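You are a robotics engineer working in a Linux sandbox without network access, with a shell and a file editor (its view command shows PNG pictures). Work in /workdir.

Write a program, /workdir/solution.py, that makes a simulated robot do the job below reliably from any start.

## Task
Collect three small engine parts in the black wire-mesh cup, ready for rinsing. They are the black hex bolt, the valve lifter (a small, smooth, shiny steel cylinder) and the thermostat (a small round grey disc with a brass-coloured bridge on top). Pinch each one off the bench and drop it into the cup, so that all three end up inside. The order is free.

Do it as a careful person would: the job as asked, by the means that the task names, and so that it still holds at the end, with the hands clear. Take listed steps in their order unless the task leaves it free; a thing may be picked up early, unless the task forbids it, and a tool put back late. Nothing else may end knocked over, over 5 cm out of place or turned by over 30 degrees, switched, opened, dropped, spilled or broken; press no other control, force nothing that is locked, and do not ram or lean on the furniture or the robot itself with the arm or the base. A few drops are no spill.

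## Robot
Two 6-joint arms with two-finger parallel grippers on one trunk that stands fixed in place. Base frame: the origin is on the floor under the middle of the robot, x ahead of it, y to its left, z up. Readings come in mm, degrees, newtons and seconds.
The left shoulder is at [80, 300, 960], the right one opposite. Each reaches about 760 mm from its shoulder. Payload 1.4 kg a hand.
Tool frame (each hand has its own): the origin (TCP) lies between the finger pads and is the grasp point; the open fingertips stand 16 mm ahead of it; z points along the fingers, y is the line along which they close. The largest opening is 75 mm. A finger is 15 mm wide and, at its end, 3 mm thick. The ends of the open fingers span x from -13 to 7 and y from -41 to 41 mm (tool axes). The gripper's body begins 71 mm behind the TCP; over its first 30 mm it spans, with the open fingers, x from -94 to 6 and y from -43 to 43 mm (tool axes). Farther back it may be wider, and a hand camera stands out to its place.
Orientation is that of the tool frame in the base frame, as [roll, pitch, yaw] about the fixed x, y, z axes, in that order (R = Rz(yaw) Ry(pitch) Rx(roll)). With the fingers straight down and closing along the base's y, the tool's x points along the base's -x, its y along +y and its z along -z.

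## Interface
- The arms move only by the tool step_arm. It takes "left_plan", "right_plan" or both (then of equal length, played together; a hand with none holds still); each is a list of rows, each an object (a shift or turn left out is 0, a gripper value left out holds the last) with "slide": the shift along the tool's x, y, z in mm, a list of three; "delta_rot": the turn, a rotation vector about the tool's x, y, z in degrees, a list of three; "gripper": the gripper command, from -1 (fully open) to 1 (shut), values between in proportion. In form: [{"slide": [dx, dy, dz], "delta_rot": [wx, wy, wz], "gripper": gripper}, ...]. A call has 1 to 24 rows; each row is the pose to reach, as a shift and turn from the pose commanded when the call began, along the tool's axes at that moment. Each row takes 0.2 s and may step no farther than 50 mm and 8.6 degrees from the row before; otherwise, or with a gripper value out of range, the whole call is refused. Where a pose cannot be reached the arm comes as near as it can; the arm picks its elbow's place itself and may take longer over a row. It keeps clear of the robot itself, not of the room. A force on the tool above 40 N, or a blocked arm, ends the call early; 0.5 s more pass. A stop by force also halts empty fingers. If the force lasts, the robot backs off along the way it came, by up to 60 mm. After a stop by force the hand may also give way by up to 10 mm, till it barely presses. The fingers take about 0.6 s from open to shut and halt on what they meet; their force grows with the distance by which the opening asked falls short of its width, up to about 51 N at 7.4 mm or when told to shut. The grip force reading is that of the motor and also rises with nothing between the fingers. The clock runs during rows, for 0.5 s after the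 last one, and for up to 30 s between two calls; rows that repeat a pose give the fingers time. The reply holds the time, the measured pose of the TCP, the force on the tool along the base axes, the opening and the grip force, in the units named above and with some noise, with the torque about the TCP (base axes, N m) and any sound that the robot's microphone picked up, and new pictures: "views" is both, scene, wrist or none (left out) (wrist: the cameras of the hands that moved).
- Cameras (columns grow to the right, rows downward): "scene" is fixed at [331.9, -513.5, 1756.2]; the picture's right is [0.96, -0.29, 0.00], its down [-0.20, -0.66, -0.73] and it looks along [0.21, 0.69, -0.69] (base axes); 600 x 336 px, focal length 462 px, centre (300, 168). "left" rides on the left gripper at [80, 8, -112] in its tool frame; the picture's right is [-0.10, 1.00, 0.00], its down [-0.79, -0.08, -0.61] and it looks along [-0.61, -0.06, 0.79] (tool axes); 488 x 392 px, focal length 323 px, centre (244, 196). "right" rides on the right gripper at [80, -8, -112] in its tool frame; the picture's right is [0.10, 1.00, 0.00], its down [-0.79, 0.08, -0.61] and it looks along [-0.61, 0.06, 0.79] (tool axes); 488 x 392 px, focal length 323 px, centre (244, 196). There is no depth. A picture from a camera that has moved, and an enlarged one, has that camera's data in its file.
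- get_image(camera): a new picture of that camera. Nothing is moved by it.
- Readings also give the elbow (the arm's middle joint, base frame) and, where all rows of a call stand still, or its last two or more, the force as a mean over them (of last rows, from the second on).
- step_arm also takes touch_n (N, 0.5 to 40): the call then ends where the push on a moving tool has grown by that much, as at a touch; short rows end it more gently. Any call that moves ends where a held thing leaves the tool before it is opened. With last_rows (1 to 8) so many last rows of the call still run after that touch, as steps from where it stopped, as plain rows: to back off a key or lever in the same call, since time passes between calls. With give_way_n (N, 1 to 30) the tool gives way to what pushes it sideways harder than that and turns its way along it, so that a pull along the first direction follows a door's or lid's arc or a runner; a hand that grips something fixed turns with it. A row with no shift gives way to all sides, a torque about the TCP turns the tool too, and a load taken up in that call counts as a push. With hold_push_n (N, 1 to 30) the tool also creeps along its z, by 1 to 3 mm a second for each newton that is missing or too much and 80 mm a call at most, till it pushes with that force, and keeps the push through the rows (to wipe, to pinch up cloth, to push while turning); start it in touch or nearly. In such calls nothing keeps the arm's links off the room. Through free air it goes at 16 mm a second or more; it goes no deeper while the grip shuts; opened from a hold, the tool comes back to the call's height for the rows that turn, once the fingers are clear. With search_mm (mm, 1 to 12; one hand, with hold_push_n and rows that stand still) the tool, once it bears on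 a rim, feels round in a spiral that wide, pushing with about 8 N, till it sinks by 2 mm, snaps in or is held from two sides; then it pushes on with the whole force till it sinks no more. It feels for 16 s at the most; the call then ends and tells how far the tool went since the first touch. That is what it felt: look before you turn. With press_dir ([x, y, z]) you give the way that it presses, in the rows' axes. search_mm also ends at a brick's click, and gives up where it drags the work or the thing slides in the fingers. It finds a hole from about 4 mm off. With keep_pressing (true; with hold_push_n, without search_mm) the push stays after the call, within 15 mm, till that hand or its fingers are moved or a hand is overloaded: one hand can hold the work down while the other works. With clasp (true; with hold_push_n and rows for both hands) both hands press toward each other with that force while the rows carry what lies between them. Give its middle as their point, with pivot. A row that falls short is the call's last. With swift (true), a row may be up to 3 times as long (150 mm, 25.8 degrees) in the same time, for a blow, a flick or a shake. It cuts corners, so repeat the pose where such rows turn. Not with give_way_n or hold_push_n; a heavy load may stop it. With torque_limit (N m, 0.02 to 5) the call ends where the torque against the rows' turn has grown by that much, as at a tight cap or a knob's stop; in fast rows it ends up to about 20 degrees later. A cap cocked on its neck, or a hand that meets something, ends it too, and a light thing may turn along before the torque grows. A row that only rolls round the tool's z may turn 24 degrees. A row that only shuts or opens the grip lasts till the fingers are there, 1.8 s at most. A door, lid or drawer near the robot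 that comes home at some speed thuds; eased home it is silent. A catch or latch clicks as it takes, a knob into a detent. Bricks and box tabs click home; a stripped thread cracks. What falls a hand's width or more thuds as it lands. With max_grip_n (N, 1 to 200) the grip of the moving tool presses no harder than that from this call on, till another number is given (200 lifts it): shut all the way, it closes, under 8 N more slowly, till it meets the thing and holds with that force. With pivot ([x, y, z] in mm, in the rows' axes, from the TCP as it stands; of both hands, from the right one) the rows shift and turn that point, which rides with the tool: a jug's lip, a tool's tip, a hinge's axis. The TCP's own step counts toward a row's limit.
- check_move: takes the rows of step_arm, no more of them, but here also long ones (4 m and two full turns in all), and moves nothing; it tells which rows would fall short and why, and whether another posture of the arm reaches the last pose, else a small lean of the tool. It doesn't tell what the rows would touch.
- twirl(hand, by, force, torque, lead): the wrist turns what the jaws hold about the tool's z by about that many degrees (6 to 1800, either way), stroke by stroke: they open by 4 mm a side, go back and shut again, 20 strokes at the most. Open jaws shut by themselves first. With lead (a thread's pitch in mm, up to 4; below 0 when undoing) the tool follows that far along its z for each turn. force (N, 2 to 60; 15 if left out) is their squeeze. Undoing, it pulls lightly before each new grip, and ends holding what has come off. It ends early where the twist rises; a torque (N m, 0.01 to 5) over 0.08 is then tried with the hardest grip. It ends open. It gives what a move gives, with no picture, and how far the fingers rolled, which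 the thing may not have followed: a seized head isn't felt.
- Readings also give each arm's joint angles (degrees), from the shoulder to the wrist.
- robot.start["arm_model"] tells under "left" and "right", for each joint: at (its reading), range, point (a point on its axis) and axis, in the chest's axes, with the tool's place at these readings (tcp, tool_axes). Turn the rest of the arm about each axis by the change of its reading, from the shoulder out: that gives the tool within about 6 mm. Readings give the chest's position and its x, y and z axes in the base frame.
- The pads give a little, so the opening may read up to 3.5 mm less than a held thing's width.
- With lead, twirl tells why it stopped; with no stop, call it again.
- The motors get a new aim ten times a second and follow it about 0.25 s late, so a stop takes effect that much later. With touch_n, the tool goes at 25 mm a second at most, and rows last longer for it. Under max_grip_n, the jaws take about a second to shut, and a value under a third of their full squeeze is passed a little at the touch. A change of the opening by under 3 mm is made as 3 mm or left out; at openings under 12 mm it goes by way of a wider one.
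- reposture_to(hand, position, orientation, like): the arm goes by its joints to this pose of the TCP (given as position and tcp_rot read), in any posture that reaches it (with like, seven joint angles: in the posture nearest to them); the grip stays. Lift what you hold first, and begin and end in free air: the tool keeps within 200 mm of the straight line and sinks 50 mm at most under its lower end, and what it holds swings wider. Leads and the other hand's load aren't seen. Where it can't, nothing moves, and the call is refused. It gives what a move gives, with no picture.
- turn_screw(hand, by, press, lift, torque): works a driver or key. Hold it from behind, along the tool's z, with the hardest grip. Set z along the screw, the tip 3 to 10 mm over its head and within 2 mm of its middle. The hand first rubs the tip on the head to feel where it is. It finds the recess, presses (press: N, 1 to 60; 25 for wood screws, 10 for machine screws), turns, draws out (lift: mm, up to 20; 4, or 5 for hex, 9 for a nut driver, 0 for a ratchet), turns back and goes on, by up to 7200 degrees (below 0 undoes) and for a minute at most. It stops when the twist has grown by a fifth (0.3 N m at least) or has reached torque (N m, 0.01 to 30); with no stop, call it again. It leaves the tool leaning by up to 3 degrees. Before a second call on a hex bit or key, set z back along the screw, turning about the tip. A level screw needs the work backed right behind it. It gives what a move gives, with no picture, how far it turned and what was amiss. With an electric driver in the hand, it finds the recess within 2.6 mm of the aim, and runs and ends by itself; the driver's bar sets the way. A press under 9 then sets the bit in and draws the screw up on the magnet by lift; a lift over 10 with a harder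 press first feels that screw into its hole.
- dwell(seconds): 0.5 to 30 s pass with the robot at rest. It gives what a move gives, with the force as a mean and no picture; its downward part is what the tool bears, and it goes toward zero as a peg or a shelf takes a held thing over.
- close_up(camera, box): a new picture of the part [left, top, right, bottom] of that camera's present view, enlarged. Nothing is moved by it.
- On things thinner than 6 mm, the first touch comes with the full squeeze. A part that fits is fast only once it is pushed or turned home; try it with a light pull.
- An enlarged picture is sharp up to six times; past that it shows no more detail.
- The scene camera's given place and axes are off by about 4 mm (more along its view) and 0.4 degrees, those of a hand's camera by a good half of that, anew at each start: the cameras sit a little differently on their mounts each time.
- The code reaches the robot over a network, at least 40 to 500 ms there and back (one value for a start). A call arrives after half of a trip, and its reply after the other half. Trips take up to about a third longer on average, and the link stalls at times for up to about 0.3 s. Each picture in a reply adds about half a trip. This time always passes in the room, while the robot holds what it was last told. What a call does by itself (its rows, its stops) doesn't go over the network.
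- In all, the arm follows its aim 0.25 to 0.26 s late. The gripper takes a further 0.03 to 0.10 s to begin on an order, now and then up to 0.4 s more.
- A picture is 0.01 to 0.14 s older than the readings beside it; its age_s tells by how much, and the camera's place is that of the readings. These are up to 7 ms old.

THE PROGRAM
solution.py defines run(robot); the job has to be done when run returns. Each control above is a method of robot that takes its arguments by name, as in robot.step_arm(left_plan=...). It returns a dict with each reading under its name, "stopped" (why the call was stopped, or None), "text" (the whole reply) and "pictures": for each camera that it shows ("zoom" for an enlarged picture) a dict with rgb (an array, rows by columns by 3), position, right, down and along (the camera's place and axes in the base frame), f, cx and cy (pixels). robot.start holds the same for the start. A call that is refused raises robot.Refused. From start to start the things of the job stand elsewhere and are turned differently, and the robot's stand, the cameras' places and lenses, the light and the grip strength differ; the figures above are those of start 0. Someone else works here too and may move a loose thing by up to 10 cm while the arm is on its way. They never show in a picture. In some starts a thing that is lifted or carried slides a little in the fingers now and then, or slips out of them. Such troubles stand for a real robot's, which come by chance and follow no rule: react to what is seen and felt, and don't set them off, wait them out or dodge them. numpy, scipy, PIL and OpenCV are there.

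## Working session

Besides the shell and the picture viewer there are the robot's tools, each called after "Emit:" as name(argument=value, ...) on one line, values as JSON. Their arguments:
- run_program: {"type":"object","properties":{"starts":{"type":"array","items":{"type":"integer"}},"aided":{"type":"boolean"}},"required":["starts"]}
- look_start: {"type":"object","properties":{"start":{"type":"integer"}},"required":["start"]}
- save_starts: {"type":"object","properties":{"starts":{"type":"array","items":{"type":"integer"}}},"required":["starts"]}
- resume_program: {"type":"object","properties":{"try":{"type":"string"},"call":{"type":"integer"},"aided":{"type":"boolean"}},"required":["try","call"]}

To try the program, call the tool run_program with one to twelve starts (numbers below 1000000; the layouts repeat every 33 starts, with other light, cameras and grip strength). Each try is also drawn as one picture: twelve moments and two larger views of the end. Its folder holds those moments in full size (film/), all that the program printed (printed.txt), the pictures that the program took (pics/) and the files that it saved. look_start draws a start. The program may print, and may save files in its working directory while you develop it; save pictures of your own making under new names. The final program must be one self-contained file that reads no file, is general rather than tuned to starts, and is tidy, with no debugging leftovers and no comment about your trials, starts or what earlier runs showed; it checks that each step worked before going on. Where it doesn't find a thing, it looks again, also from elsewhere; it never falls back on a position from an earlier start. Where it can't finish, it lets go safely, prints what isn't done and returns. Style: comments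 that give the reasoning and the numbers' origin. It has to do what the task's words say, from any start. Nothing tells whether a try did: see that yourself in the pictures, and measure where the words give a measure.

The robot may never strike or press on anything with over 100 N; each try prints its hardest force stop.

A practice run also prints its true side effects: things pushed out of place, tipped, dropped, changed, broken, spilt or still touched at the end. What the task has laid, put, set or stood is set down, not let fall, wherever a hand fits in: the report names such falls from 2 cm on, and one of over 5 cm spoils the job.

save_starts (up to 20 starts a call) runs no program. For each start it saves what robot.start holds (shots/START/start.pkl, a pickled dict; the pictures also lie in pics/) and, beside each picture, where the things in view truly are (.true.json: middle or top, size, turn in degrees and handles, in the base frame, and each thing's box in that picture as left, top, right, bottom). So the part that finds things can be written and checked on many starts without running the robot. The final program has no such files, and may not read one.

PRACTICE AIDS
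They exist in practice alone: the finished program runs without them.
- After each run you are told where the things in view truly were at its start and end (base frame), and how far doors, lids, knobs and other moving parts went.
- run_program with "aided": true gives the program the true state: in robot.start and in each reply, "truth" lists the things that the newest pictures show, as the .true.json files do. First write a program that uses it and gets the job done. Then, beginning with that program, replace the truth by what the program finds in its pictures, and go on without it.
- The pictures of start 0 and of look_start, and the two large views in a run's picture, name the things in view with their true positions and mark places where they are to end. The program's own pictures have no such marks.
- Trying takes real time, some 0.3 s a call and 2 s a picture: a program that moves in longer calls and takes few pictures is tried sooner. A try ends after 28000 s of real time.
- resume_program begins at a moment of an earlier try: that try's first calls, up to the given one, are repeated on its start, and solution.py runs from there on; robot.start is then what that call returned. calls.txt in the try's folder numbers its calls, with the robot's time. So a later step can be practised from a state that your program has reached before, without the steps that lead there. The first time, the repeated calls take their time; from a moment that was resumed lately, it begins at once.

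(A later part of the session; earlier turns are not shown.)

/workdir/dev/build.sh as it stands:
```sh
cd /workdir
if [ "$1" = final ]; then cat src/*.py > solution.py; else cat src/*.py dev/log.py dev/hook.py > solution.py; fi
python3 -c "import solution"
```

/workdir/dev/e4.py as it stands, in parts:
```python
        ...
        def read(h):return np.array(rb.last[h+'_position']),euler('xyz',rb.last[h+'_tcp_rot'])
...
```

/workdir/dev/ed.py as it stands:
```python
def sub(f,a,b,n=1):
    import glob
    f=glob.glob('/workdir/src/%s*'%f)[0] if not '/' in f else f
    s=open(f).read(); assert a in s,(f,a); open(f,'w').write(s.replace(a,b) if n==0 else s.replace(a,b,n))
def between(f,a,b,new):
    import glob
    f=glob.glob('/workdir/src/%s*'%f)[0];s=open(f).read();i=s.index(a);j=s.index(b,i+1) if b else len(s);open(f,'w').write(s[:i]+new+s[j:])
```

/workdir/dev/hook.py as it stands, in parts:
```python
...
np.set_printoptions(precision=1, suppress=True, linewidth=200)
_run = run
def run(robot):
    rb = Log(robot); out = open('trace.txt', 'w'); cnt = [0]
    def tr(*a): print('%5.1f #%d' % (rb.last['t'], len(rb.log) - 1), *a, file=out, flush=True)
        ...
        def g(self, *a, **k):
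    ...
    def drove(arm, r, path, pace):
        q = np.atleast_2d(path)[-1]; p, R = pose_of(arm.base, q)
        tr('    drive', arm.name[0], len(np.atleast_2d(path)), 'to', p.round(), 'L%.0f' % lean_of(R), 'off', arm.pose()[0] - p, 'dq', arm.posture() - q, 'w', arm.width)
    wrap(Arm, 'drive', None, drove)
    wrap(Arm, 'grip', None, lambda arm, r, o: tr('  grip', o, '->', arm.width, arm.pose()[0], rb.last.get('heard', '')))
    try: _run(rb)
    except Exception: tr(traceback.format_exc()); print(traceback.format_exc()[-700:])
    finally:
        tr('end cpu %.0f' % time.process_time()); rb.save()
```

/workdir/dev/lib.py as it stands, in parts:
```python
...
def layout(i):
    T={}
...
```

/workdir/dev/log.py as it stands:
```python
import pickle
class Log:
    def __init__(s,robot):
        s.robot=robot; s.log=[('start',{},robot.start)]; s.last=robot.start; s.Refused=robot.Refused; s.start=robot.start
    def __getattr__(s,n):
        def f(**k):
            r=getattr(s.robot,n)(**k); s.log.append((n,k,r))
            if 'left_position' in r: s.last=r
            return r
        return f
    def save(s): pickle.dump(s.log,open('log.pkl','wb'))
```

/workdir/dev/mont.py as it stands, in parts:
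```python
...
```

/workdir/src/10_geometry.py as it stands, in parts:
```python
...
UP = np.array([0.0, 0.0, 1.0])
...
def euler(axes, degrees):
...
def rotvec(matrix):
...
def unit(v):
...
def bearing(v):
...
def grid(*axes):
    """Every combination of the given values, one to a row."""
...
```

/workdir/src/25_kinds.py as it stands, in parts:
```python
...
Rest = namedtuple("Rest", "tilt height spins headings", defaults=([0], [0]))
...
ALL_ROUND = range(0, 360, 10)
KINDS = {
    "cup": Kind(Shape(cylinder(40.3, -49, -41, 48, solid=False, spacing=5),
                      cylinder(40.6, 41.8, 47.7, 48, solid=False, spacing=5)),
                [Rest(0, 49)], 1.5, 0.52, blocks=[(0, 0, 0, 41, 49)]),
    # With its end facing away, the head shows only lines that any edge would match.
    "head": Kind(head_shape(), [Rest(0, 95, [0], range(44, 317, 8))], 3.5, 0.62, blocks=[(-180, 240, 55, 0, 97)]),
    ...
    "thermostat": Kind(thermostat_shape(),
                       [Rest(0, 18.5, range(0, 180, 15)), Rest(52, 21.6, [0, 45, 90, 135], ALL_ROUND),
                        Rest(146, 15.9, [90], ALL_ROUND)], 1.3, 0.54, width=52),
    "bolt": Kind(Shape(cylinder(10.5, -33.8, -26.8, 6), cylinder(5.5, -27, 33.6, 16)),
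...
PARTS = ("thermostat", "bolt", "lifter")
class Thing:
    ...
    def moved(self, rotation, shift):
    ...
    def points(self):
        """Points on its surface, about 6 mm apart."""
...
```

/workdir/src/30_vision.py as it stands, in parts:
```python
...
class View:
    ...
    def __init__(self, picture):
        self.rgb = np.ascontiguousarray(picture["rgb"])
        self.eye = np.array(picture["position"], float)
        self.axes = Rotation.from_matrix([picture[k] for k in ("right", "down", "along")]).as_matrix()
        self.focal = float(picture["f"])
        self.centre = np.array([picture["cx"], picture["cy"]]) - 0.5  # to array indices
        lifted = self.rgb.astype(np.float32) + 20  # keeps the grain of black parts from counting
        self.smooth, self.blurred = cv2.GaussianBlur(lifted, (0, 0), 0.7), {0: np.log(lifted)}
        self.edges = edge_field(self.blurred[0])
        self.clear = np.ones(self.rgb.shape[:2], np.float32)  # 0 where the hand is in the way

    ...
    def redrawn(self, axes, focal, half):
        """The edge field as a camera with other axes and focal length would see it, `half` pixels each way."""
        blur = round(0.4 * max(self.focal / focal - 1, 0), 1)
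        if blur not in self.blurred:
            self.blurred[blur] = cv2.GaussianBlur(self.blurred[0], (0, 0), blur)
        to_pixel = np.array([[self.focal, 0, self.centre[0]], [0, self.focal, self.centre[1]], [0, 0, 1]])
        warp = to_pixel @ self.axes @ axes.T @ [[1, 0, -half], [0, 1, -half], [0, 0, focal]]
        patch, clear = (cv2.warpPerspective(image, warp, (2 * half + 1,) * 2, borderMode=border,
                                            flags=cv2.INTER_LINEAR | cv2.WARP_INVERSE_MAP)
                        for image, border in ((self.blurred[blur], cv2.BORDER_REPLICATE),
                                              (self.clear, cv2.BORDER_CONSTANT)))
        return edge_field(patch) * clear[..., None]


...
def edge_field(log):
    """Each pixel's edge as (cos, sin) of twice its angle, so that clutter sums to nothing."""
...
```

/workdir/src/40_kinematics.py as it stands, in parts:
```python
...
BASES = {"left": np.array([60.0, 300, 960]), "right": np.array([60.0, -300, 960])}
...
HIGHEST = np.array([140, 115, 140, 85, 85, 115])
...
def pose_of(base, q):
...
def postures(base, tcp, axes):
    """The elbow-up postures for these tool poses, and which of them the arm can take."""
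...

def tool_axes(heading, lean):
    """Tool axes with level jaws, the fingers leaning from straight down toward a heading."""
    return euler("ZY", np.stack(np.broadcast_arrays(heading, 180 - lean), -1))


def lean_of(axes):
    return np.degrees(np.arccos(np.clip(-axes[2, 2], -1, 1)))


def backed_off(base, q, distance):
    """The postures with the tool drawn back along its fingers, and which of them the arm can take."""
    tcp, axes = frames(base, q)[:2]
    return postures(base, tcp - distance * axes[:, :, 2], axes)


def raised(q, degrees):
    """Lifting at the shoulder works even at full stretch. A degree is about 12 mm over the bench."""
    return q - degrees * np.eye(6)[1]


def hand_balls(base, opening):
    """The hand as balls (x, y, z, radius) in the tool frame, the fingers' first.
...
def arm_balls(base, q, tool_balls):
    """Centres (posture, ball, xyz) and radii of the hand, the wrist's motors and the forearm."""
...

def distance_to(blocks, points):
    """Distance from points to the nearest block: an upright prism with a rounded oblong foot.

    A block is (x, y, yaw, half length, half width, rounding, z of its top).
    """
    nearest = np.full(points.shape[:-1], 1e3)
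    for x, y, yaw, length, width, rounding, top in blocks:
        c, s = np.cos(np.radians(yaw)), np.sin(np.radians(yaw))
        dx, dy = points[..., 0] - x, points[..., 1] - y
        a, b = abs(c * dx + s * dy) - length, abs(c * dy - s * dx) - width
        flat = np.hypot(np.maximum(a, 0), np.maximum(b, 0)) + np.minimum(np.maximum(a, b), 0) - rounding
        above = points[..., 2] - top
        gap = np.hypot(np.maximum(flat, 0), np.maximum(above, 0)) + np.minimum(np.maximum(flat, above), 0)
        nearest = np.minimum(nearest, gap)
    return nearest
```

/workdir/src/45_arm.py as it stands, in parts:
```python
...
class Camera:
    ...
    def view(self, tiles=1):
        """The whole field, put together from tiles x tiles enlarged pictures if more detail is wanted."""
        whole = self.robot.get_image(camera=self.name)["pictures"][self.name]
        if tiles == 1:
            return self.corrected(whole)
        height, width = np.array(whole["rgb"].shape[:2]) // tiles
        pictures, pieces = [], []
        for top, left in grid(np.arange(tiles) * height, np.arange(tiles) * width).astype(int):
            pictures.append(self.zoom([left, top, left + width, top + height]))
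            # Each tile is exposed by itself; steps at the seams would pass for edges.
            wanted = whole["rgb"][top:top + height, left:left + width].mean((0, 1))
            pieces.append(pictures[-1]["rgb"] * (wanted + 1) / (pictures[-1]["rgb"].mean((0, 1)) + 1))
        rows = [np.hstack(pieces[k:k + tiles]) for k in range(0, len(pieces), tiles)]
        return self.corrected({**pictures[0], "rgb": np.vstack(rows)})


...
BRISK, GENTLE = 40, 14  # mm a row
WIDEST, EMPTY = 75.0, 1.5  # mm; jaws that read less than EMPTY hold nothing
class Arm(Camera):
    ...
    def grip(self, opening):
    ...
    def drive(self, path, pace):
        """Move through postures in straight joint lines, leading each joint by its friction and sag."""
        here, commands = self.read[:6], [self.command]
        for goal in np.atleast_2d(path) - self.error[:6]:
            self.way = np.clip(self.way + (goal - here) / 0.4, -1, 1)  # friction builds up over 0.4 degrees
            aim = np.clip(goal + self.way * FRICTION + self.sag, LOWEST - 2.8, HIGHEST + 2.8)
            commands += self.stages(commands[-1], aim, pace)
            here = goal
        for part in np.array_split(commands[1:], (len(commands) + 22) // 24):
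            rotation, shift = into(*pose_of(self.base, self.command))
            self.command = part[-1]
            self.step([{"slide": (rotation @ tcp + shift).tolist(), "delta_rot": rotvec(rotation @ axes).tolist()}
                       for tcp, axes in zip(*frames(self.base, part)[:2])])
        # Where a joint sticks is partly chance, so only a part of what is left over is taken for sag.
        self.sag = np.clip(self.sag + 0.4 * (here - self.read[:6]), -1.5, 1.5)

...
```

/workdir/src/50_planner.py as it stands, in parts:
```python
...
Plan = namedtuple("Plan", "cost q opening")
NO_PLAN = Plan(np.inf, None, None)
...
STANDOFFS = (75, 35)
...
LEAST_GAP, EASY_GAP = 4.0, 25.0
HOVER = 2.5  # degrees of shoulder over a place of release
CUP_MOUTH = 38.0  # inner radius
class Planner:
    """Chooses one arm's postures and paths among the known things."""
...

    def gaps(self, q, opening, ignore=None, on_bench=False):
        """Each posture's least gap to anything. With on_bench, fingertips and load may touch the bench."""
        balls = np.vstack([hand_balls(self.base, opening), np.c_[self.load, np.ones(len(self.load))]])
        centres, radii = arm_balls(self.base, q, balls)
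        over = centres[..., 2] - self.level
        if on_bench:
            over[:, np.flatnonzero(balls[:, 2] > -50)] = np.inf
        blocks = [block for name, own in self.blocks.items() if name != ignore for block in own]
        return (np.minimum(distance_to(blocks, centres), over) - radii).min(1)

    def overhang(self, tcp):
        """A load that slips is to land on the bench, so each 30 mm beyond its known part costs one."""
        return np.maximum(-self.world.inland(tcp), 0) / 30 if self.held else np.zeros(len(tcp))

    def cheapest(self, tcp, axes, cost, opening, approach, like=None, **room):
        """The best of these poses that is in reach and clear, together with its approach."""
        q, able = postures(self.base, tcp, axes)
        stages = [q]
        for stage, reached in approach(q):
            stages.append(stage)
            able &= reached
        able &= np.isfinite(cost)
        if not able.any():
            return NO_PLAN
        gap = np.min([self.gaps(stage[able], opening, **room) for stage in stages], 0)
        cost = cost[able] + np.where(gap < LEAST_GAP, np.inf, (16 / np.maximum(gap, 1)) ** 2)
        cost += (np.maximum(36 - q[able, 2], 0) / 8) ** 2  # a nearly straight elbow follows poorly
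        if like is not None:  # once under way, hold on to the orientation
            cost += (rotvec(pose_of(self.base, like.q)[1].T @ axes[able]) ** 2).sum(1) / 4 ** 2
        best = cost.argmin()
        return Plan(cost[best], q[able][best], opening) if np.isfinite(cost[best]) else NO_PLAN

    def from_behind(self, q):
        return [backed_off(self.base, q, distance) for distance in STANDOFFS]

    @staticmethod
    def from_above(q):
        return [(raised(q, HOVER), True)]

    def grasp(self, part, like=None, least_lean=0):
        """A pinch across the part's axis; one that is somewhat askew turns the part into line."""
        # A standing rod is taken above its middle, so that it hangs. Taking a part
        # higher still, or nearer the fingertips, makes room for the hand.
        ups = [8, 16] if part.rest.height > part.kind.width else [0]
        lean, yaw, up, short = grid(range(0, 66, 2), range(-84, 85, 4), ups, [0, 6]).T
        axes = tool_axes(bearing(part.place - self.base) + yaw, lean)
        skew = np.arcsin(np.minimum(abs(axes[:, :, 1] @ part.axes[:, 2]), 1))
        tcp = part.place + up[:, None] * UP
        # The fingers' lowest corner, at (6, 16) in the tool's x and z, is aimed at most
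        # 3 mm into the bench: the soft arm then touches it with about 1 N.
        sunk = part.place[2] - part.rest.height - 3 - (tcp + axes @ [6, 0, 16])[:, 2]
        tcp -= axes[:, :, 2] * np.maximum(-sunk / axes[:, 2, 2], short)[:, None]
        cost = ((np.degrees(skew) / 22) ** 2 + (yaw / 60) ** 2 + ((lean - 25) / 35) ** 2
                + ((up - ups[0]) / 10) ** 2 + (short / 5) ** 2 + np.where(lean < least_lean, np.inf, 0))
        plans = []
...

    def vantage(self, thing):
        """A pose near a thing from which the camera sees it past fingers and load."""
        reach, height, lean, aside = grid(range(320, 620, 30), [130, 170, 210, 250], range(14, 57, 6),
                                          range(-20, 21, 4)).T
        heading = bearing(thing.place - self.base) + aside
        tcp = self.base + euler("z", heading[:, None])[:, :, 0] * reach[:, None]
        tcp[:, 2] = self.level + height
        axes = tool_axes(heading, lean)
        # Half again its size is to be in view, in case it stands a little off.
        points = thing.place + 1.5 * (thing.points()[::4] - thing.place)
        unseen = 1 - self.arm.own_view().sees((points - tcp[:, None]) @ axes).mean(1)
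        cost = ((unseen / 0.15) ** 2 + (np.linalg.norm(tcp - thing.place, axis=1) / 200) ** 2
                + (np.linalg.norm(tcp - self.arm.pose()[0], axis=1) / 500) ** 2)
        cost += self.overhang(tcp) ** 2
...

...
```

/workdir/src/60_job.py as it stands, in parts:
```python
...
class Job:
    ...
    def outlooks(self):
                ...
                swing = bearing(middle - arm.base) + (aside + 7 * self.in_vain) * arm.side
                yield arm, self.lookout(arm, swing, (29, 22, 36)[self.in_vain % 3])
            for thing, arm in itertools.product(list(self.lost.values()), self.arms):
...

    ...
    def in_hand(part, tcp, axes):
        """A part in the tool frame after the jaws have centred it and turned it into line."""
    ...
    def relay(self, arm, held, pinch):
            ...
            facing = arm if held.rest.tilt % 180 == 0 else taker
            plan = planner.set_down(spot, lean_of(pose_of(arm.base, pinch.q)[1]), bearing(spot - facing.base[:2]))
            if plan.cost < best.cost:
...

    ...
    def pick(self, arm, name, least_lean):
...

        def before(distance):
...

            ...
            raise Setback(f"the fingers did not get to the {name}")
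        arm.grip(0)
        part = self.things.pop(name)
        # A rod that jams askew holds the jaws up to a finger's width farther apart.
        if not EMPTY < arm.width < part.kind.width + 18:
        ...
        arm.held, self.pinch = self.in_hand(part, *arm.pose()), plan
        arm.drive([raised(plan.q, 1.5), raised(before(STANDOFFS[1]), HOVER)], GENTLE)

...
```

```bash
cd /workdir; rm -rf runs/00[3-8]*/pics runs/009*/pics; python3 - <<'E'
exec(open('/workdir/dev/ed.py').read())
sub('30','''        if blur not in self.blurred:
            self.blurred[blur] = cv2.GaussianBlur(self.blurred[0], (0, 0), blur)
''','''        if blur != self.blur:
            self.blur, self.blurred = blur, cv2.GaussianBlur(self.log, (0, 0), blur) if blur else self.log
''')
sub('30','(self.blurred[blur], cv2','(self.blurred, cv2')
sub('30','''        self.smooth, self.blurred = cv2.GaussianBlur(lifted, (0, 0), 0.7), {0: np.log(lifted)}
        self.edges = edge_field(self.blurred[0])
''','''        self.smooth, self.log = cv2.GaussianBlur(lifted, (0, 0), 0.7), np.log(lifted)
        self.blur, self.blurred = 0, self.log
        self.edges = edge_field(self.log)
''')
sub('45','''pieces.append(pictures[-1]["rgb"] * (wanted + 1) / (pictures[-1]["rgb"].mean((0, 1)) + 1))''','''pieces.append(pictures[-1]["rgb"] * np.float32((wanted + 1) / (pictures[-1]["rgb"].mean((0, 1)) + 1)))''')
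sub('45','LOWEST - 2.8, HIGHEST + 2.8','LOWEST - 2, HIGHEST + 2')
sub('25','''Rest(52, 21.6, [0, 45, 90, 135], ALL_ROUND),
                        Rest(146, 15.9, [90], ALL_ROUND)]''','''Rest(52, 21.6, [0, 45, 90, 135], range(0, 360, 15)),
                        Rest(146, 15.9, [90], range(0, 360, 15))]''')
between('40','def tool_axes','def lean_of','''def tool_axes(heading, lean, roll=0):
    """Tool axes with the fingers leaning from straight down toward a heading; unrolled, the jaws are level."""
    return euler("ZYZ", np.stack(np.broadcast_arrays(heading, 180 - lean, roll), -1))


''')
between('50','    def gaps(','    def overhang(','''    def gaps(self, q, opening, ignore=None, on_bench=False, in_cup=False):
        """Each posture's least gap to anything.

        With on_bench, fingertips and load may touch the bench. With in_cup the cup
        is only a wall, and it is for the caller to keep the load off that.
        """
        hand = hand_balls(self.base, opening)
        balls = np.vstack([hand, np.c_[self.load, np.ones(len(self.load))]])
        centres, radii = arm_balls(self.base, q, hand if in_cup else balls)
        over = centres[..., 2] - self.level
        if on_bench:
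            over[:, np.flatnonzero((balls[:, 2] > -10) | (balls[:, 3] == 1))] = np.inf
        distances = [distance_to(blocks, centres, hollow=in_cup and name == "cup")
                     for name, blocks in self.blocks.items() if name != ignore]
        return (np.min([over, *distances], 0) - radii).min(1)

''')
sub('40','def distance_to(blocks, points):','def distance_to(blocks, points, hollow=False):')
sub('40','''        above = points[..., 2] - top
''','''        flat = abs(flat + 1.5) - 1.5 if hollow else flat
        above = points[..., 2] - top
''')
sub('40','''z of its top).
''','''z of its top). A hollow one is a 3 mm wall.
''')
between('50','    def cheapest(','    def vantage(','''    def cheapest(self, tcp, axes, cost, opening, approach, like=None, **room):
        """The best of these poses that is in reach and clear, together with its approach."""
        q, able = postures(self.base, tcp, axes)
        cost = np.where(able, cost, np.inf) + (np.maximum(36 - q[:, 2], 0) / 8) ** 2  # a straight elbow follows poorly
        if like is not None:  # once under way, hold on to the orientation
            cost += (rotvec(pose_of(self.base, like.q)[1].T @ axes) ** 2).sum(1) / 4 ** 2
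        best = NO_PLAN
        for batch in np.array_split(np.argsort(cost), len(cost) // 200 + 1):
            if cost[batch[0]] >= best.cost:
                break
            gap = np.min([np.where(reached, self.gaps(stage, opening, **room), 0)
                          for stage, reached in [(q[batch], True), *approach(q[batch])]], 0)
            total = cost[batch] + np.where(gap < LEAST_GAP, np.inf, (16 / np.maximum(gap, 1)) ** 2)
            if total.min() < best.cost:
                best = Plan(total.min(), q[batch][total.argmin()], opening)
        return best

    def from_behind(self, q):
        return [backed_off(self.base, q, distance) for distance in STANDOFFS]

    @staticmethod
    def from_above(q):
        return [(raised(q, HOVER / 2), True), (raised(q, HOVER), True)]

    def grasp(self, part, like=None, least_lean=0):
        """A pinch across the part's axis; one that is somewhat askew turns the part into line.

        Far out the hand cannot turn much about the upright, but rolling it serves in part.
        """
        # A standing rod is taken above its middle, so that it hangs. Taking a part
        # higher still, or nearer the fingertips, makes room for the hand.
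        ups = [8, 16] if part.rest.height > part.kind.width else [0]
        lean, yaw, roll, up, short = grid(range(0, 70, 3), range(-84, 85, 4), range(-36, 37, 12), ups, [0, 6]).T
        axes = tool_axes(bearing(part.place - self.base) + yaw, lean, roll)
        skew = np.arcsin(np.minimum(abs(axes[:, :, 1] @ part.axes[:, 2]), 1))
        middle = part.place + up[:, None] * UP
        cost = ((np.degrees(skew) / 20) ** 2 + (yaw / 60) ** 2 + ((lean - 25) / 35) ** 2 + abs(roll) / 12
                + ((up - ups[0]) / 10) ** 2 + (short / 5) ** 2 + np.where(lean < least_lean, np.inf, 0))
        plans = []
        for opening in [like.opening] if like else {min(WIDEST, part.kind.width + more) for more in (24, 36, 64)}:
            # The fingers' lowest corner, at 6 and 16 mm in the tool's x and z, is aimed
            # at most 3 mm into the bench: the soft arm then touches it with about 1 N.
            corner = part.rest.height + up + axes[:, 2] @ [6, 0, 16] - abs(axes[:, 2, 1]) * (opening / 2 + 3)
            tcp = middle - axes[:, :, 2] * np.maximum((corner + 3) / axes[:, 2, 2], short)[:, None]
            # What is left on either side when a finger is 18 mm wide at the part's height.
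            play = (opening * np.cos(skew) - 18 * np.sin(skew) - part.kind.width) / 2
            tight = np.where(play < 3, np.inf, (10 / np.maximum(play, 1)) ** 2) + opening / 150
            plans.append(self.cheapest(tcp, axes, cost + tight, opening, self.from_behind, like,
                                       ignore=part.name, on_bench=True))
        return min(plans, key=lambda plan: plan.cost)

    def drop(self, cup, like=None):
        """The load well within the cup's mouth, or short of the middle if that is too far.

        A falling part knocks the light cup about, so it is dipped in where the hand allows.
        """
        lean, yaw, over, short = grid(range(21, 97, 3), range(-40, 41, 8), [-25, -16, -8, 0, 12, 30, 55, 80],
                                      [0, 5, 10, 18]).T
        toward = cup.place - self.base
        axes = tool_axes(bearing(toward) + yaw, lean)
        load = self.load @ axes.transpose(0, 2, 1)
        aim = cup.place[:2] - short[:, None] * unit(toward[:2]) - (axes @ self.held.place)[:, :2]
        tcp = np.c_[aim, cup.place[2] + cup.rest.height + over - load[..., 2].min(1)]
        play = CUP_MOUTH - np.linalg.norm((tcp[:, None] + load - cup.place)[..., :2], axis=2).max(1)
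        cost = ((over + 25) / 12 + (yaw / 30) ** 2 + ((lean - 50) / 35) ** 2 + (short / 10) ** 2
                + (np.minimum(play - 20, 0) / 7) ** 2 + np.where((play < 8) & (over < 12), np.inf, 0))
        return self.cheapest(tcp, axes, cost, min(WIDEST, self.held.kind.width + 24), self.from_above, like,
                             in_cup=True)

    def set_down(self, spot, taken, heading):
        """The load on the bench, with the tool's axes as when it was taken but turned near to a heading."""
        yaw = np.arange(-80.0, 81, 4)
        axes = euler("z", (heading + 90 - bearing(taken[:, 1]) + yaw)[:, None]) @ taken
        lowest = (self.load @ taken[2]).min()
        tcp = np.c_[spot - (axes @ self.held.place)[:, :2], np.full(len(yaw), self.level - lowest)]
        return self.cheapest(tcp, axes, (yaw / 30) ** 2, min(WIDEST, self.held.kind.width + 36), self.from_behind,
                             on_bench=True)

''')
sub('50','HOVER = 2.5  # degrees of shoulder over a place of release','HOVER = 4.5  # degrees of shoulder over a place of release: enough to lift a dipped part out of the cup')
sub('60','lean_of(pose_of(arm.base, pinch.q)[1])','pose_of(arm.base, pinch.q)[1]')
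sub('60','(29, 22, 36)[self.in_vain % 3]','29 + 8 * (self.in_vain % 2)')
sub('60','raised(before(STANDOFFS[1]), HOVER)]','raised(before(STANDOFFS[1]), 2.5)]')
between('40','def lean_of','def backed_off','')
sub('/workdir/dev/hook.py','_run = run','_run = run\ndef lean_of(axes): return np.degrees(np.arccos(np.clip(-axes[2, 2], -1, 1)))')
sub('/workdir/dev/hook.py',"tr('end cpu %.0f' % time.process_time())","import resource; tr('end cpu %.0f' % time.process_time(), 'MB', resource.getrusage(0).ru_maxrss // 1024)")
open('/workdir/dev/lib.py','a').write('def lean_of(axes): return np.degrees(np.arccos(np.clip(-axes[2, 2], -1, 1)))\n')
E
cat > dev/t17.py <<'E'
exec(open('dev/lib.py').read())
for i in map(int,sys.argv[1:]):
    T,lv=layout(i);s='%2d'%i
    for n in PARTS:
        s+=' |'+n[0];O=[]
        for h,b in BASES.items():
            arm=types.SimpleNamespace(base=b,name=h);W=lambda T:types.SimpleNamespace(things=T,level=lv);P=Planner(arm,W(T),None);g=P.grasp(T[n])
            if g.q is None:continue
            p,R=pose_of(b,g.q);held=T[n].moved(R.T,-R.T@p);H=Job.in_hand(T[n],p,R)
            d=Planner(arm,W({m:t for m,t in T.items() if m not in PARTS}),H).drop(T['cup'])
            o=' %s%.1f(L%d t%d s%d g%d z%d)'%(h[0],g.cost,lean_of(R)+.5,np.degrees(np.arcsin(R[2,1])),np.degrees(np.arcsin(abs(held.axes[1,2]))),P.gaps(g.q,g.opening,n,True)[0],held.place[2])
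            if d.q is not None:p,R=pose_of(b,d.q);o+='>%.1f L%d o%d'%(d.cost,lean_of(R),H.moved(R,p).points()[:,2].min()-lv-98)
            O.append((g.cost+min(d.cost/2,6),o))
        if O:s+=min(O)[1]
    print(s)
E
sh dev/build.sh; time python3 dev/t17.py $(seq 0 32)
```

```text
 0 |t l1.6(L33 t0 s0 g30 z0)>5.6 L81 o0 |b l3.1(L33 t0 s18 g25 z7)>5.4 L90 o-8 |l l0.9(L36 t0 s0 g43 z6)>3.5 L78 o-7
 1 |t r1.5(L24 t0 s0 g32 z0)>5.0 L59 o12 |b l1.6(L42 t0 s6 g22 z7)>7.2 L93 o0 |l l1.8(L42 t0 s0 g21 z5)>2.3 L57 o-8
 2 |t r1.5(L24 t0 s0 g32 z0)>5.4 L87 o0 |b r4.9(L45 t8 s26 g17 z15)>7.0 L93 o0 |l l0.8(L24 t0 s0 g45 z7)>4.8 L81 o-8
 3 |t l4.6(L51 t0 s0 g14 z5)>5.0 L63 o12 |b l2.4(L42 t0 s12 g22 z7)>6.0 L90 o-8 |l l0.8(L24 t0 s0 g45 z7)>2.9 L60 o-16
 4 |t r1.6(L33 t0 s0 g30 z0)>9.0 L96 o11 |b l3.9(L36 t13 s13 g23 z18)>4.2 L90 o-8 |l l0.8(L24 t0 s0 g37 z7)>3.0 L63 o-7
 5 |t r1.5(L24 t0 s0 g32 z0)>5.4 L90 o0 |b l3.6(L39 t7 s1 g19 z14)>6.4 L90 o-8 |l l1.3(L24 t0 s0 g25 z7)>2.6 L54 o-16
 6 |t l1.5(L24 t0 s0 g32 z0)>5.2 L69 o12 |b l2.4(L33 t0 s13 g25 z7)>4.5 L90 o-7 |l l2.1(L27 t0 s0 g19 z7)>3.1 L65 o-7
 7 |t r1.5(L24 t0 s0 g32 z0)>5.4 L84 o0 |b l1.8(L30 t0 s5 g26 z7)>4.9 L90 o-7 |l l2.0(L24 t0 s0 g15 z7)>3.0 L63 o-8
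 8 |t r1.5(L24 t0 s0 g32 z0)>5.9 L90 o0 |b l1.3(L30 t0 s6 g26 z7)>4.1 L90 o-8 |l l0.8(L24 t0 s0 g44 z7)>3.7 L72 o-7
 9 |t r1.5(L30 t0 s0 g31 z0) |b l2.2(L45 t0 s6 g18 z7)>6.6 L90 o0 |l l0.8(L24 t0 s0 g45 z7)>3.0 L63 o-8
10 |t r1.9(L42 t0 s0 g25 z0)>16.5 L96 o11 |b l2.1(L42 t0 s13 g18 z7)>7.2 L93 o0 |l l0.9(L30 t0 s0 g36 z6)>4.2 L80 o-8
11 |t r1.5(L24 t0 s0 g32 z0)>5.1 L63 o12 |b r4.4(L42 t15 s2 g15 z14)>6.8 L93 o0 |l l1.5(L45 t0 s0 g24 z5)>2.3 L60 o-8
12 |t l1.6(L33 t0 s0 g30 z0)>5.0 L60 o12 |b r2.2(L36 t0 s16 g21 z7)>4.9 L90 o-8 |l l0.8(L27 t0 s0 g38 z7)>2.5 L57 o-8
13 |t r1.5(L27 t0 s0 g31 z0)>8.5 L93 o0 |b r1.1(L24 t0 s3 g27 z7)>4.7 L93 o0 |l l1.1(L45 t0 s0 g39 z5)>3.0 L78 o-16
14 |t r1.5(L24 t0 s0 g32 z0)>5.5 L84 o0 |b r2.4(L30 t0 s12 g26 z7)>4.1 L90 o-7 |l l1.4(L42 t0 s0 g24 z5)>3.8 L84 o-7
15 |t r1.5(L24 t0 s0 g32 z0)>5.1 L66 o12 |b l1.4(L24 t0 s2 g27 z7)>3.5 L87 o-7 |l l1.3(L39 t0 s0 g28 z6)>2.3 L60 o-8
16 |t r1.5(L30 t0 s0 g31 z0)>5.4 L78 o12 |b r1.7(L39 t0 s12 g23 z7)>6.5 L90 o-8 |l l0.8(L24 t0 s0 g45 z7)>2.8 L60 o-7
17 |t r1.5(L24 t0 s0 g32 z0)>5.1 L66 o12 |b r1.6(L30 t0 s1 g26 z7)>4.9 L90 o-8 |l r0.8(L24 t0 s0 g45 z7)>3.0 L63 o-8
18 |t r1.6(L36 t0 s0 g29 z0) |b l1.2(L36 t0 s1 g24 z7)>5.0 L90 o-7 |l l10.1(L60 t10 s10 g7 z14)>1.5 L72 o-24
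19 |t r1.5(L30 t0 s0 g31 z0) |b l1.2(L33 t0 s3 g25 z7)>5.4 L90 o-7 |l l1.0(L24 t0 s0 g32 z7)>3.9 L75 o-7
20 |t r1.5(L24 t0 s0 g32 z0)>5.0 L59 o12 |b l1.6(L42 t0 s1 g22 z7)>6.0 L90 o-8 |l l0.9(L33 t0 s0 g34 z6)>2.3 L54 o-8
21 |t l2.5(L48 t0 s0 g18 z0)>5.4 L77 o11 |b l1.7(L30 t0 s2 g26 z7)>4.9 L90 o-8 |l l1.3(L42 t0 s0 g27 z5)>2.9 L74 o-8
22 |t l1.5(L27 t0 s0 g31 z0)>5.5 L87 o0 |b l1.0(L24 t0 s1 g27 z7)>3.5 L87 o-8 |l l0.8(L24 t0 s0 g40 z7)>4.1 L75 o-7
23 |t r1.5(L24 t0 s0 g32 z0) |b l1.2(L33 t0 s3 g23 z7)>5.4 L90 o-8 |l l0.9(L30 t0 s0 g38 z6)>4.6 L84 o-8
24 |t r1.5(L24 t0 s0 g32 z0)>5.4 L83 o0 |b l1.9(L36 t0 s12 g20 z7)>5.0 L90 o-8 |l l1.0(L36 t0 s0 g36 z6)>2.3 L54 o-7
25 |t l1.5(L30 t0 s0 g31 z0)>5.6 L90 o0 |b l2.6(L30 t0 s9 g26 z7)>4.1 L90 o-8 |l l0.8(L24 t0 s0 g45 z7)>5.3 L87 o0
26 |t r1.5(L24 t0 s0 g32 z0)>5.4 L90 o0 |b r1.4(L24 t0 s4 g27 z7)>4.1 L90 o-8 |l l0.8(L27 t0 s0 g45 z7)>2.9 L63 o-16
27 |t r1.5(L24 t0 s0 g32 z0)>5.5 L90 o0 |b r2.4(L24 t0 s7 g27 z7)>3.5 L87 o-7 |l r0.8(L27 t0 s0 g45 z7)>4.8 L84 o-8
28 |t l1.6(L36 t0 s0 g29 z0)>5.3 L75 o11 |b l1.9(L24 t0 s4 g27 z7)>4.1 L90 o-7 |l l0.8(L24 t0 s0 g43 z7)>3.7 L72 o-8
29 |t l1.6(L36 t0 s0 g29 z0)>7.3 L93 o11 |b l1.0(L24 t0 s2 g27 z7)>3.9 L90 o-7 |l l0.8(L24 t0 s0 g45 z7)>6.2 L90 o0
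30 |t l1.5(L30 t0 s0 g31 z0)>6.0 L90 o0 |b l6.8(L48 t25 s23 g17 z32)>4.1 L90 o-7 |l l1.2(L27 t0 s0 g24 z7)>5.6 L90 o0
31 |t l1.7(L39 t0 s0 g29 z0)>5.3 L72 o11 |b l0.9(L24 t0 s0 g27 z7)>3.5 L87 o-7 |l l1.7(L51 t0 s0 g23 z5)>2.5 L72 o-8
32 |t r1.5(L27 t0 s0 g31 z0) |b l3.9(L33 t12 s8 g24 z17)>4.8 L90 o-8 |l l1.1(L39 t0 s0 g32 z6)>4.7 L87 o-7
real	0m33.772s
user	0m31.871s
sys	0m1.927s
```

```bash
cd /workdir; python3 - <<'E'
exec(open('/workdir/dev/ed.py').read())
sub('50','''        middle = part.place + up[:, None] * UP
        cost = ((np.deg''','''        # The fingers' lowest corner, at 6 and 16 mm in the tool's x and z, is aimed
        # at most 3 mm into the bench: the soft arm then touches it with about 1 N.
        corner = part.rest.height + up + axes[:, 2] @ [6, 0, 16] - dip(axes, part.kind.width)
        tcp = part.place + up[:, None] * UP - axes[:, :, 2] * np.maximum((corner + 3) / axes[:, 2, 2], short)[:, None]
        cost = ((np.deg''')
between('50',"            # The fingers' lowest corner","            # What is left","")
sub('50','''            plans.append(self.cheapest(tcp, axes, cost + tight, opening, self.from_behind, like,
''','''            lifted = tcp + dip(axes, opening - part.kind.width)[:, None] * UP
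            plans.append(self.cheapest(lifted, axes, cost + tight, opening, self.from_behind, like,
''')
sub('50','''but rolling it serves in part.
''','''but rolling it serves in part.
        The pose is that for open jaws; a rolled hand has to sink as they shut.
''')
sub('40','def backed_off(','''def dip(axes, opening):
    """How far the lower finger of a rolled hand is below the middle of the jaws."""
    return abs(axes[..., 2, 1]) * opening / 2


def backed_off(''')
sub('60','''        arm.grip(0)
        part = self.things.pop(name)
''','''        sink = dip(pose_of(arm.base, plan.q)[1], plan.opening - KINDS[name].width)
        if sink > 1:
            arm.drive(raised(plan.q, -sink / 11), GENTLE)
        arm.grip(0)
        part = self.things.pop(name)
''')
sub('40','A degree is about 12 mm','A degree is about 11 mm')
E
sh dev/build.sh; python3 dev/t17.py 2 4 11 18 30 32
```

```text
 2 |t r1.5(L24 t0 s0 g32 z0)>5.4 L87 o0 |b r4.9(L45 t8 s26 g18 z11)>6.8 L93 o0 |l l0.8(L24 t0 s0 g45 z7)>4.8 L81 o-8
 4 |t r1.6(L33 t0 s0 g30 z0)>9.0 L96 o11 |b l4.1(L39 t14 s10 g19 z15)>4.4 L90 o-7 |l l0.8(L24 t0 s0 g37 z7)>3.0 L63 o-7
11 |t r1.5(L24 t0 s0 g32 z0)>5.1 L63 o12 |b r4.7(L45 t16 s0 g14 z11)>7.6 L95 o0 |l l1.5(L45 t0 s0 g24 z5)>2.3 L60 o-8
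18 |t r1.6(L36 t0 s0 g29 z0) |b l1.2(L36 t0 s1 g24 z7)>5.0 L90 o-7 |l l9.5(L60 t10 s10 g7 z11)>2.0 L71 o-15
30 |t l1.5(L30 t0 s0 g31 z0)>6.0 L90 o0 |b l7.4(L51 t27 s24 g15 z18)>3.5 L90 o-15 |l l1.2(L27 t0 s0 g24 z7)>5.6 L90 o0
32 |t r1.5(L27 t0 s0 g31 z0) |b l4.0(L36 t13 s5 g22 z14)>5.1 L90 o-16 |l l1.1(L39 t0 s0 g32 z6)>4.7 L87 o-7
```

Emit:
run_program(starts=[30,38,40,43,47,64], aided=true)

```text
start 30: the program ran to its end; ended at 183 s after 122 calls; force stops 0; side effects: none; picture: runs/011_start30/film.png
truly, at the start (base frame, mm): hex bolt middle [678.0, 90.0, 914.0], turned 67.0 degrees; pen pot middle [794.0, 99.0, 953.0], turned 115.0 degrees; gummed valve lifter middle [562.0, 241.0, 928.0], turned -82.0 degrees; thermostat middle [546.0, 9.0, 915.0], turned -163.0 degrees; timing gear middle [557.0, 336.0, 916.0], turned -97.0 degrees; ball bearing middle [571.0, 543.0, 913.0], turned -95.0 degrees; twin-cam head middle [762.0, 530.0, 999.0], turned -97.0 degrees
truly, at the end (base frame, mm): hex bolt middle [814.0, 86.0, 949.0], turned -165.0 degrees; pen pot middle [812.0, 89.0, 953.0], turned 118.0 degrees; gummed valve lifter middle [813.0, 72.0, 940.0], turned 95.0 degrees; thermostat middle [809.0, 95.0, 919.0], turned -11.0 degrees
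Done: the three parts were dropped into the cup, and none lies around it.

start 38: the program ran to its end; ended at 253 s after 115 calls; force stops 0; side effects: none; picture: runs/011_start38/film.png
truly, at the start (base frame, mm): hex bolt middle [561.0, 121.0, 914.0], turned -94.0 degrees; pen pot middle [683.0, 126.0, 953.0], turned -25.0 degrees; gummed valve lifter middle [517.0, 84.0, 928.0], turned 57.0 degrees; thermostat middle [494.0, -163.0, 915.0], turned 58.0 degrees; timing gear middle [546.0, 277.0, 916.0], turned -95.0 degrees; rocker arm middle [626.0, -366.0, 915.0], turned -1.0 degrees; water pump middle [663.0, -123.0, 951.0], turned -92.0 degrees; twin-cam head middle [742.0, 480.0, 999.0], turned -94.0 degrees
truly, at the end (base frame, mm): hex bolt middle [689.0, 139.0, 947.0], turned 29.0 degrees; pen pot middle [693.0, 134.0, 953.0], turned -28.0 degrees; gummed valve lifter middle [692.0, 157.0, 951.0], turned 84.0 degrees; thermostat middle [700.0, 127.0, 920.0], turned 172.0 degrees
Done: the three parts were dropped into the cup, and none lies around it.

start 40: the program ran to its end; ended at 175 s after 117 calls; force stops 0; side effects: none; picture: runs/011_start40/film.png
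truly, at the start (base frame, mm): hex bolt middle [549.0, 127.0, 907.0], turned -77.0 degrees; pen pot middle [694.0, 69.0, 946.0], turned -26.0 degrees; gummed valve lifter middle [524.0, 205.0, 921.0], turned -168.0 degrees; thermostat middle [546.0, -193.0, 908.0], turned -177.0 degrees; timing gear middle [570.0, 275.0, 909.0], turned -96.0 degrees; ball bearing middle [581.0, 482.0, 906.0], turned -95.0 degrees; water pump middle [682.0, -128.0, 944.0], turned -93.0 degrees; twin-cam head middle [771.0, 472.0, 992.0], turned -96.0 degrees; oil filter middle [589.0, 695.0, 947.0], turned -90.0 degrees
truly, at the end (base frame, mm): hex bolt middle [688.0, 81.0, 938.0], turned -29.0 degrees; pen pot middle [693.0, 91.0, 946.0], turned -24.0 degrees; gummed valve lifter middle [691.0, 104.0, 941.0], turned -71.0 degrees; thermostat middle [702.0, 91.0, 912.0], turned -146.0 degrees
Done: the three parts were dropped into the cup, and none lies around it.

start 43: the program ran to its end; ended at 271 s after 150 calls; force stops 0; side effects: none; picture: runs/011_start43/film.png
truly, at the start (base frame, mm): hex bolt middle [635.0, 35.0, 914.0], turned -34.0 degrees; pen pot middle [758.0, 63.0, 953.0], turned 180.0 degrees; gummed valve lifter middle [554.0, 37.0, 928.0], turned 156.0 degrees; thermostat middle [651.0, -94.0, 915.0], turned -93.0 degrees; timing gear middle [574.0, 290.0, 916.0], turned -95.0 degrees; rocker arm middle [735.0, -356.0, 915.0], turned -2.0 degrees; twin-cam head middle [772.0, 491.0, 999.0], turned -95.0 degrees; water pump middle [772.0, -113.0, 951.0], turned -92.0 degrees
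truly, at the end (base frame, mm): hex bolt middle [765.0, 47.0, 918.0], turned -12.0 degrees; pen pot middle [765.0, 52.0, 953.0], turned 178.0 degrees; gummed valve lifter middle [767.0, 68.0, 919.0], turned -1.0 degrees; thermostat middle [763.0, 44.0, 936.0], turned 2.0 degrees
Setback: no clear pose in reach over the cup
Done: the three parts were dropped into the cup, and none lies around it.

start 47: the program ran to its end; ended at 191 s after 118 calls; force stops 0; side effects: none; picture: runs/011_start47/film.png
truly, at the start (base frame, mm): hex bolt middle [518.0, -63.0, 904.0], turned -80.0 degrees; pen pot middle [742.0, -15.0, 943.0], turned -29.0 degrees; gummed valve lifter middle [615.0, 168.0, 918.0], turned -42.0 degrees; thermostat middle [526.0, -255.0, 904.0], turned 100.0 degrees; timing gear middle [578.0, 242.0, 906.0], turned -96.0 degrees; ball bearing middle [589.0, 450.0, 902.0], turned -94.0 degrees; rocker arm middle [693.0, -435.0, 904.0], turned -2.0 degrees; water pump middle [733.0, -192.0, 940.0], turned -93.0 degrees; twin-cam head middle [779.0, 441.0, 989.0], turned -96.0 degrees
truly, at the end (base frame, mm): hex bolt middle [747.0, -2.0, 932.0], turned -35.0 degrees; pen pot middle [744.0, -6.0, 943.0], turned -30.0 degrees; gummed valve lifter middle [736.0, -4.0, 947.0], turned -70.0 degrees; thermostat middle [737.0, -11.0, 908.0], turned -3.0 degrees
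Done: the three parts were dropped into the cup, and none lies around it.

start 64: the program ran to its end; ended at 168 s after 113 calls; force stops 0; side effects: none; picture: runs/011_start64/film.png
truly, at the start (base frame, mm): hex bolt middle [525.0, 98.0, 913.0], turned 157.0 degrees; pen pot middle [736.0, 88.0, 952.0], turned 45.0 degrees; gummed valve lifter middle [632.0, 214.0, 927.0], turned 140.0 degrees; thermostat middle [515.0, -113.0, 913.0], turned -132.0 degrees; timing gear middle [551.0, 242.0, 915.0], turned -98.0 degrees; ball bearing middle [567.0, 449.0, 911.0], turned -96.0 degrees; twin-cam head middle [757.0, 435.0, 998.0], turned -97.0 degrees; oil filter middle [579.0, 662.0, 953.0], turned -91.0 degrees
truly, at the end (base frame, mm): hex bolt middle [740.0, 88.0, 912.0], turned -142.0 degrees; pen pot middle [743.0, 85.0, 952.0], turned 50.0 degrees; gummed valve lifter middle [756.0, 96.0, 952.0], turned 51.0 degrees; thermostat middle [734.0, 83.0, 930.0], turned -114.0 degrees
Done: the three parts were dropped into the cup, and none lies around it.
```

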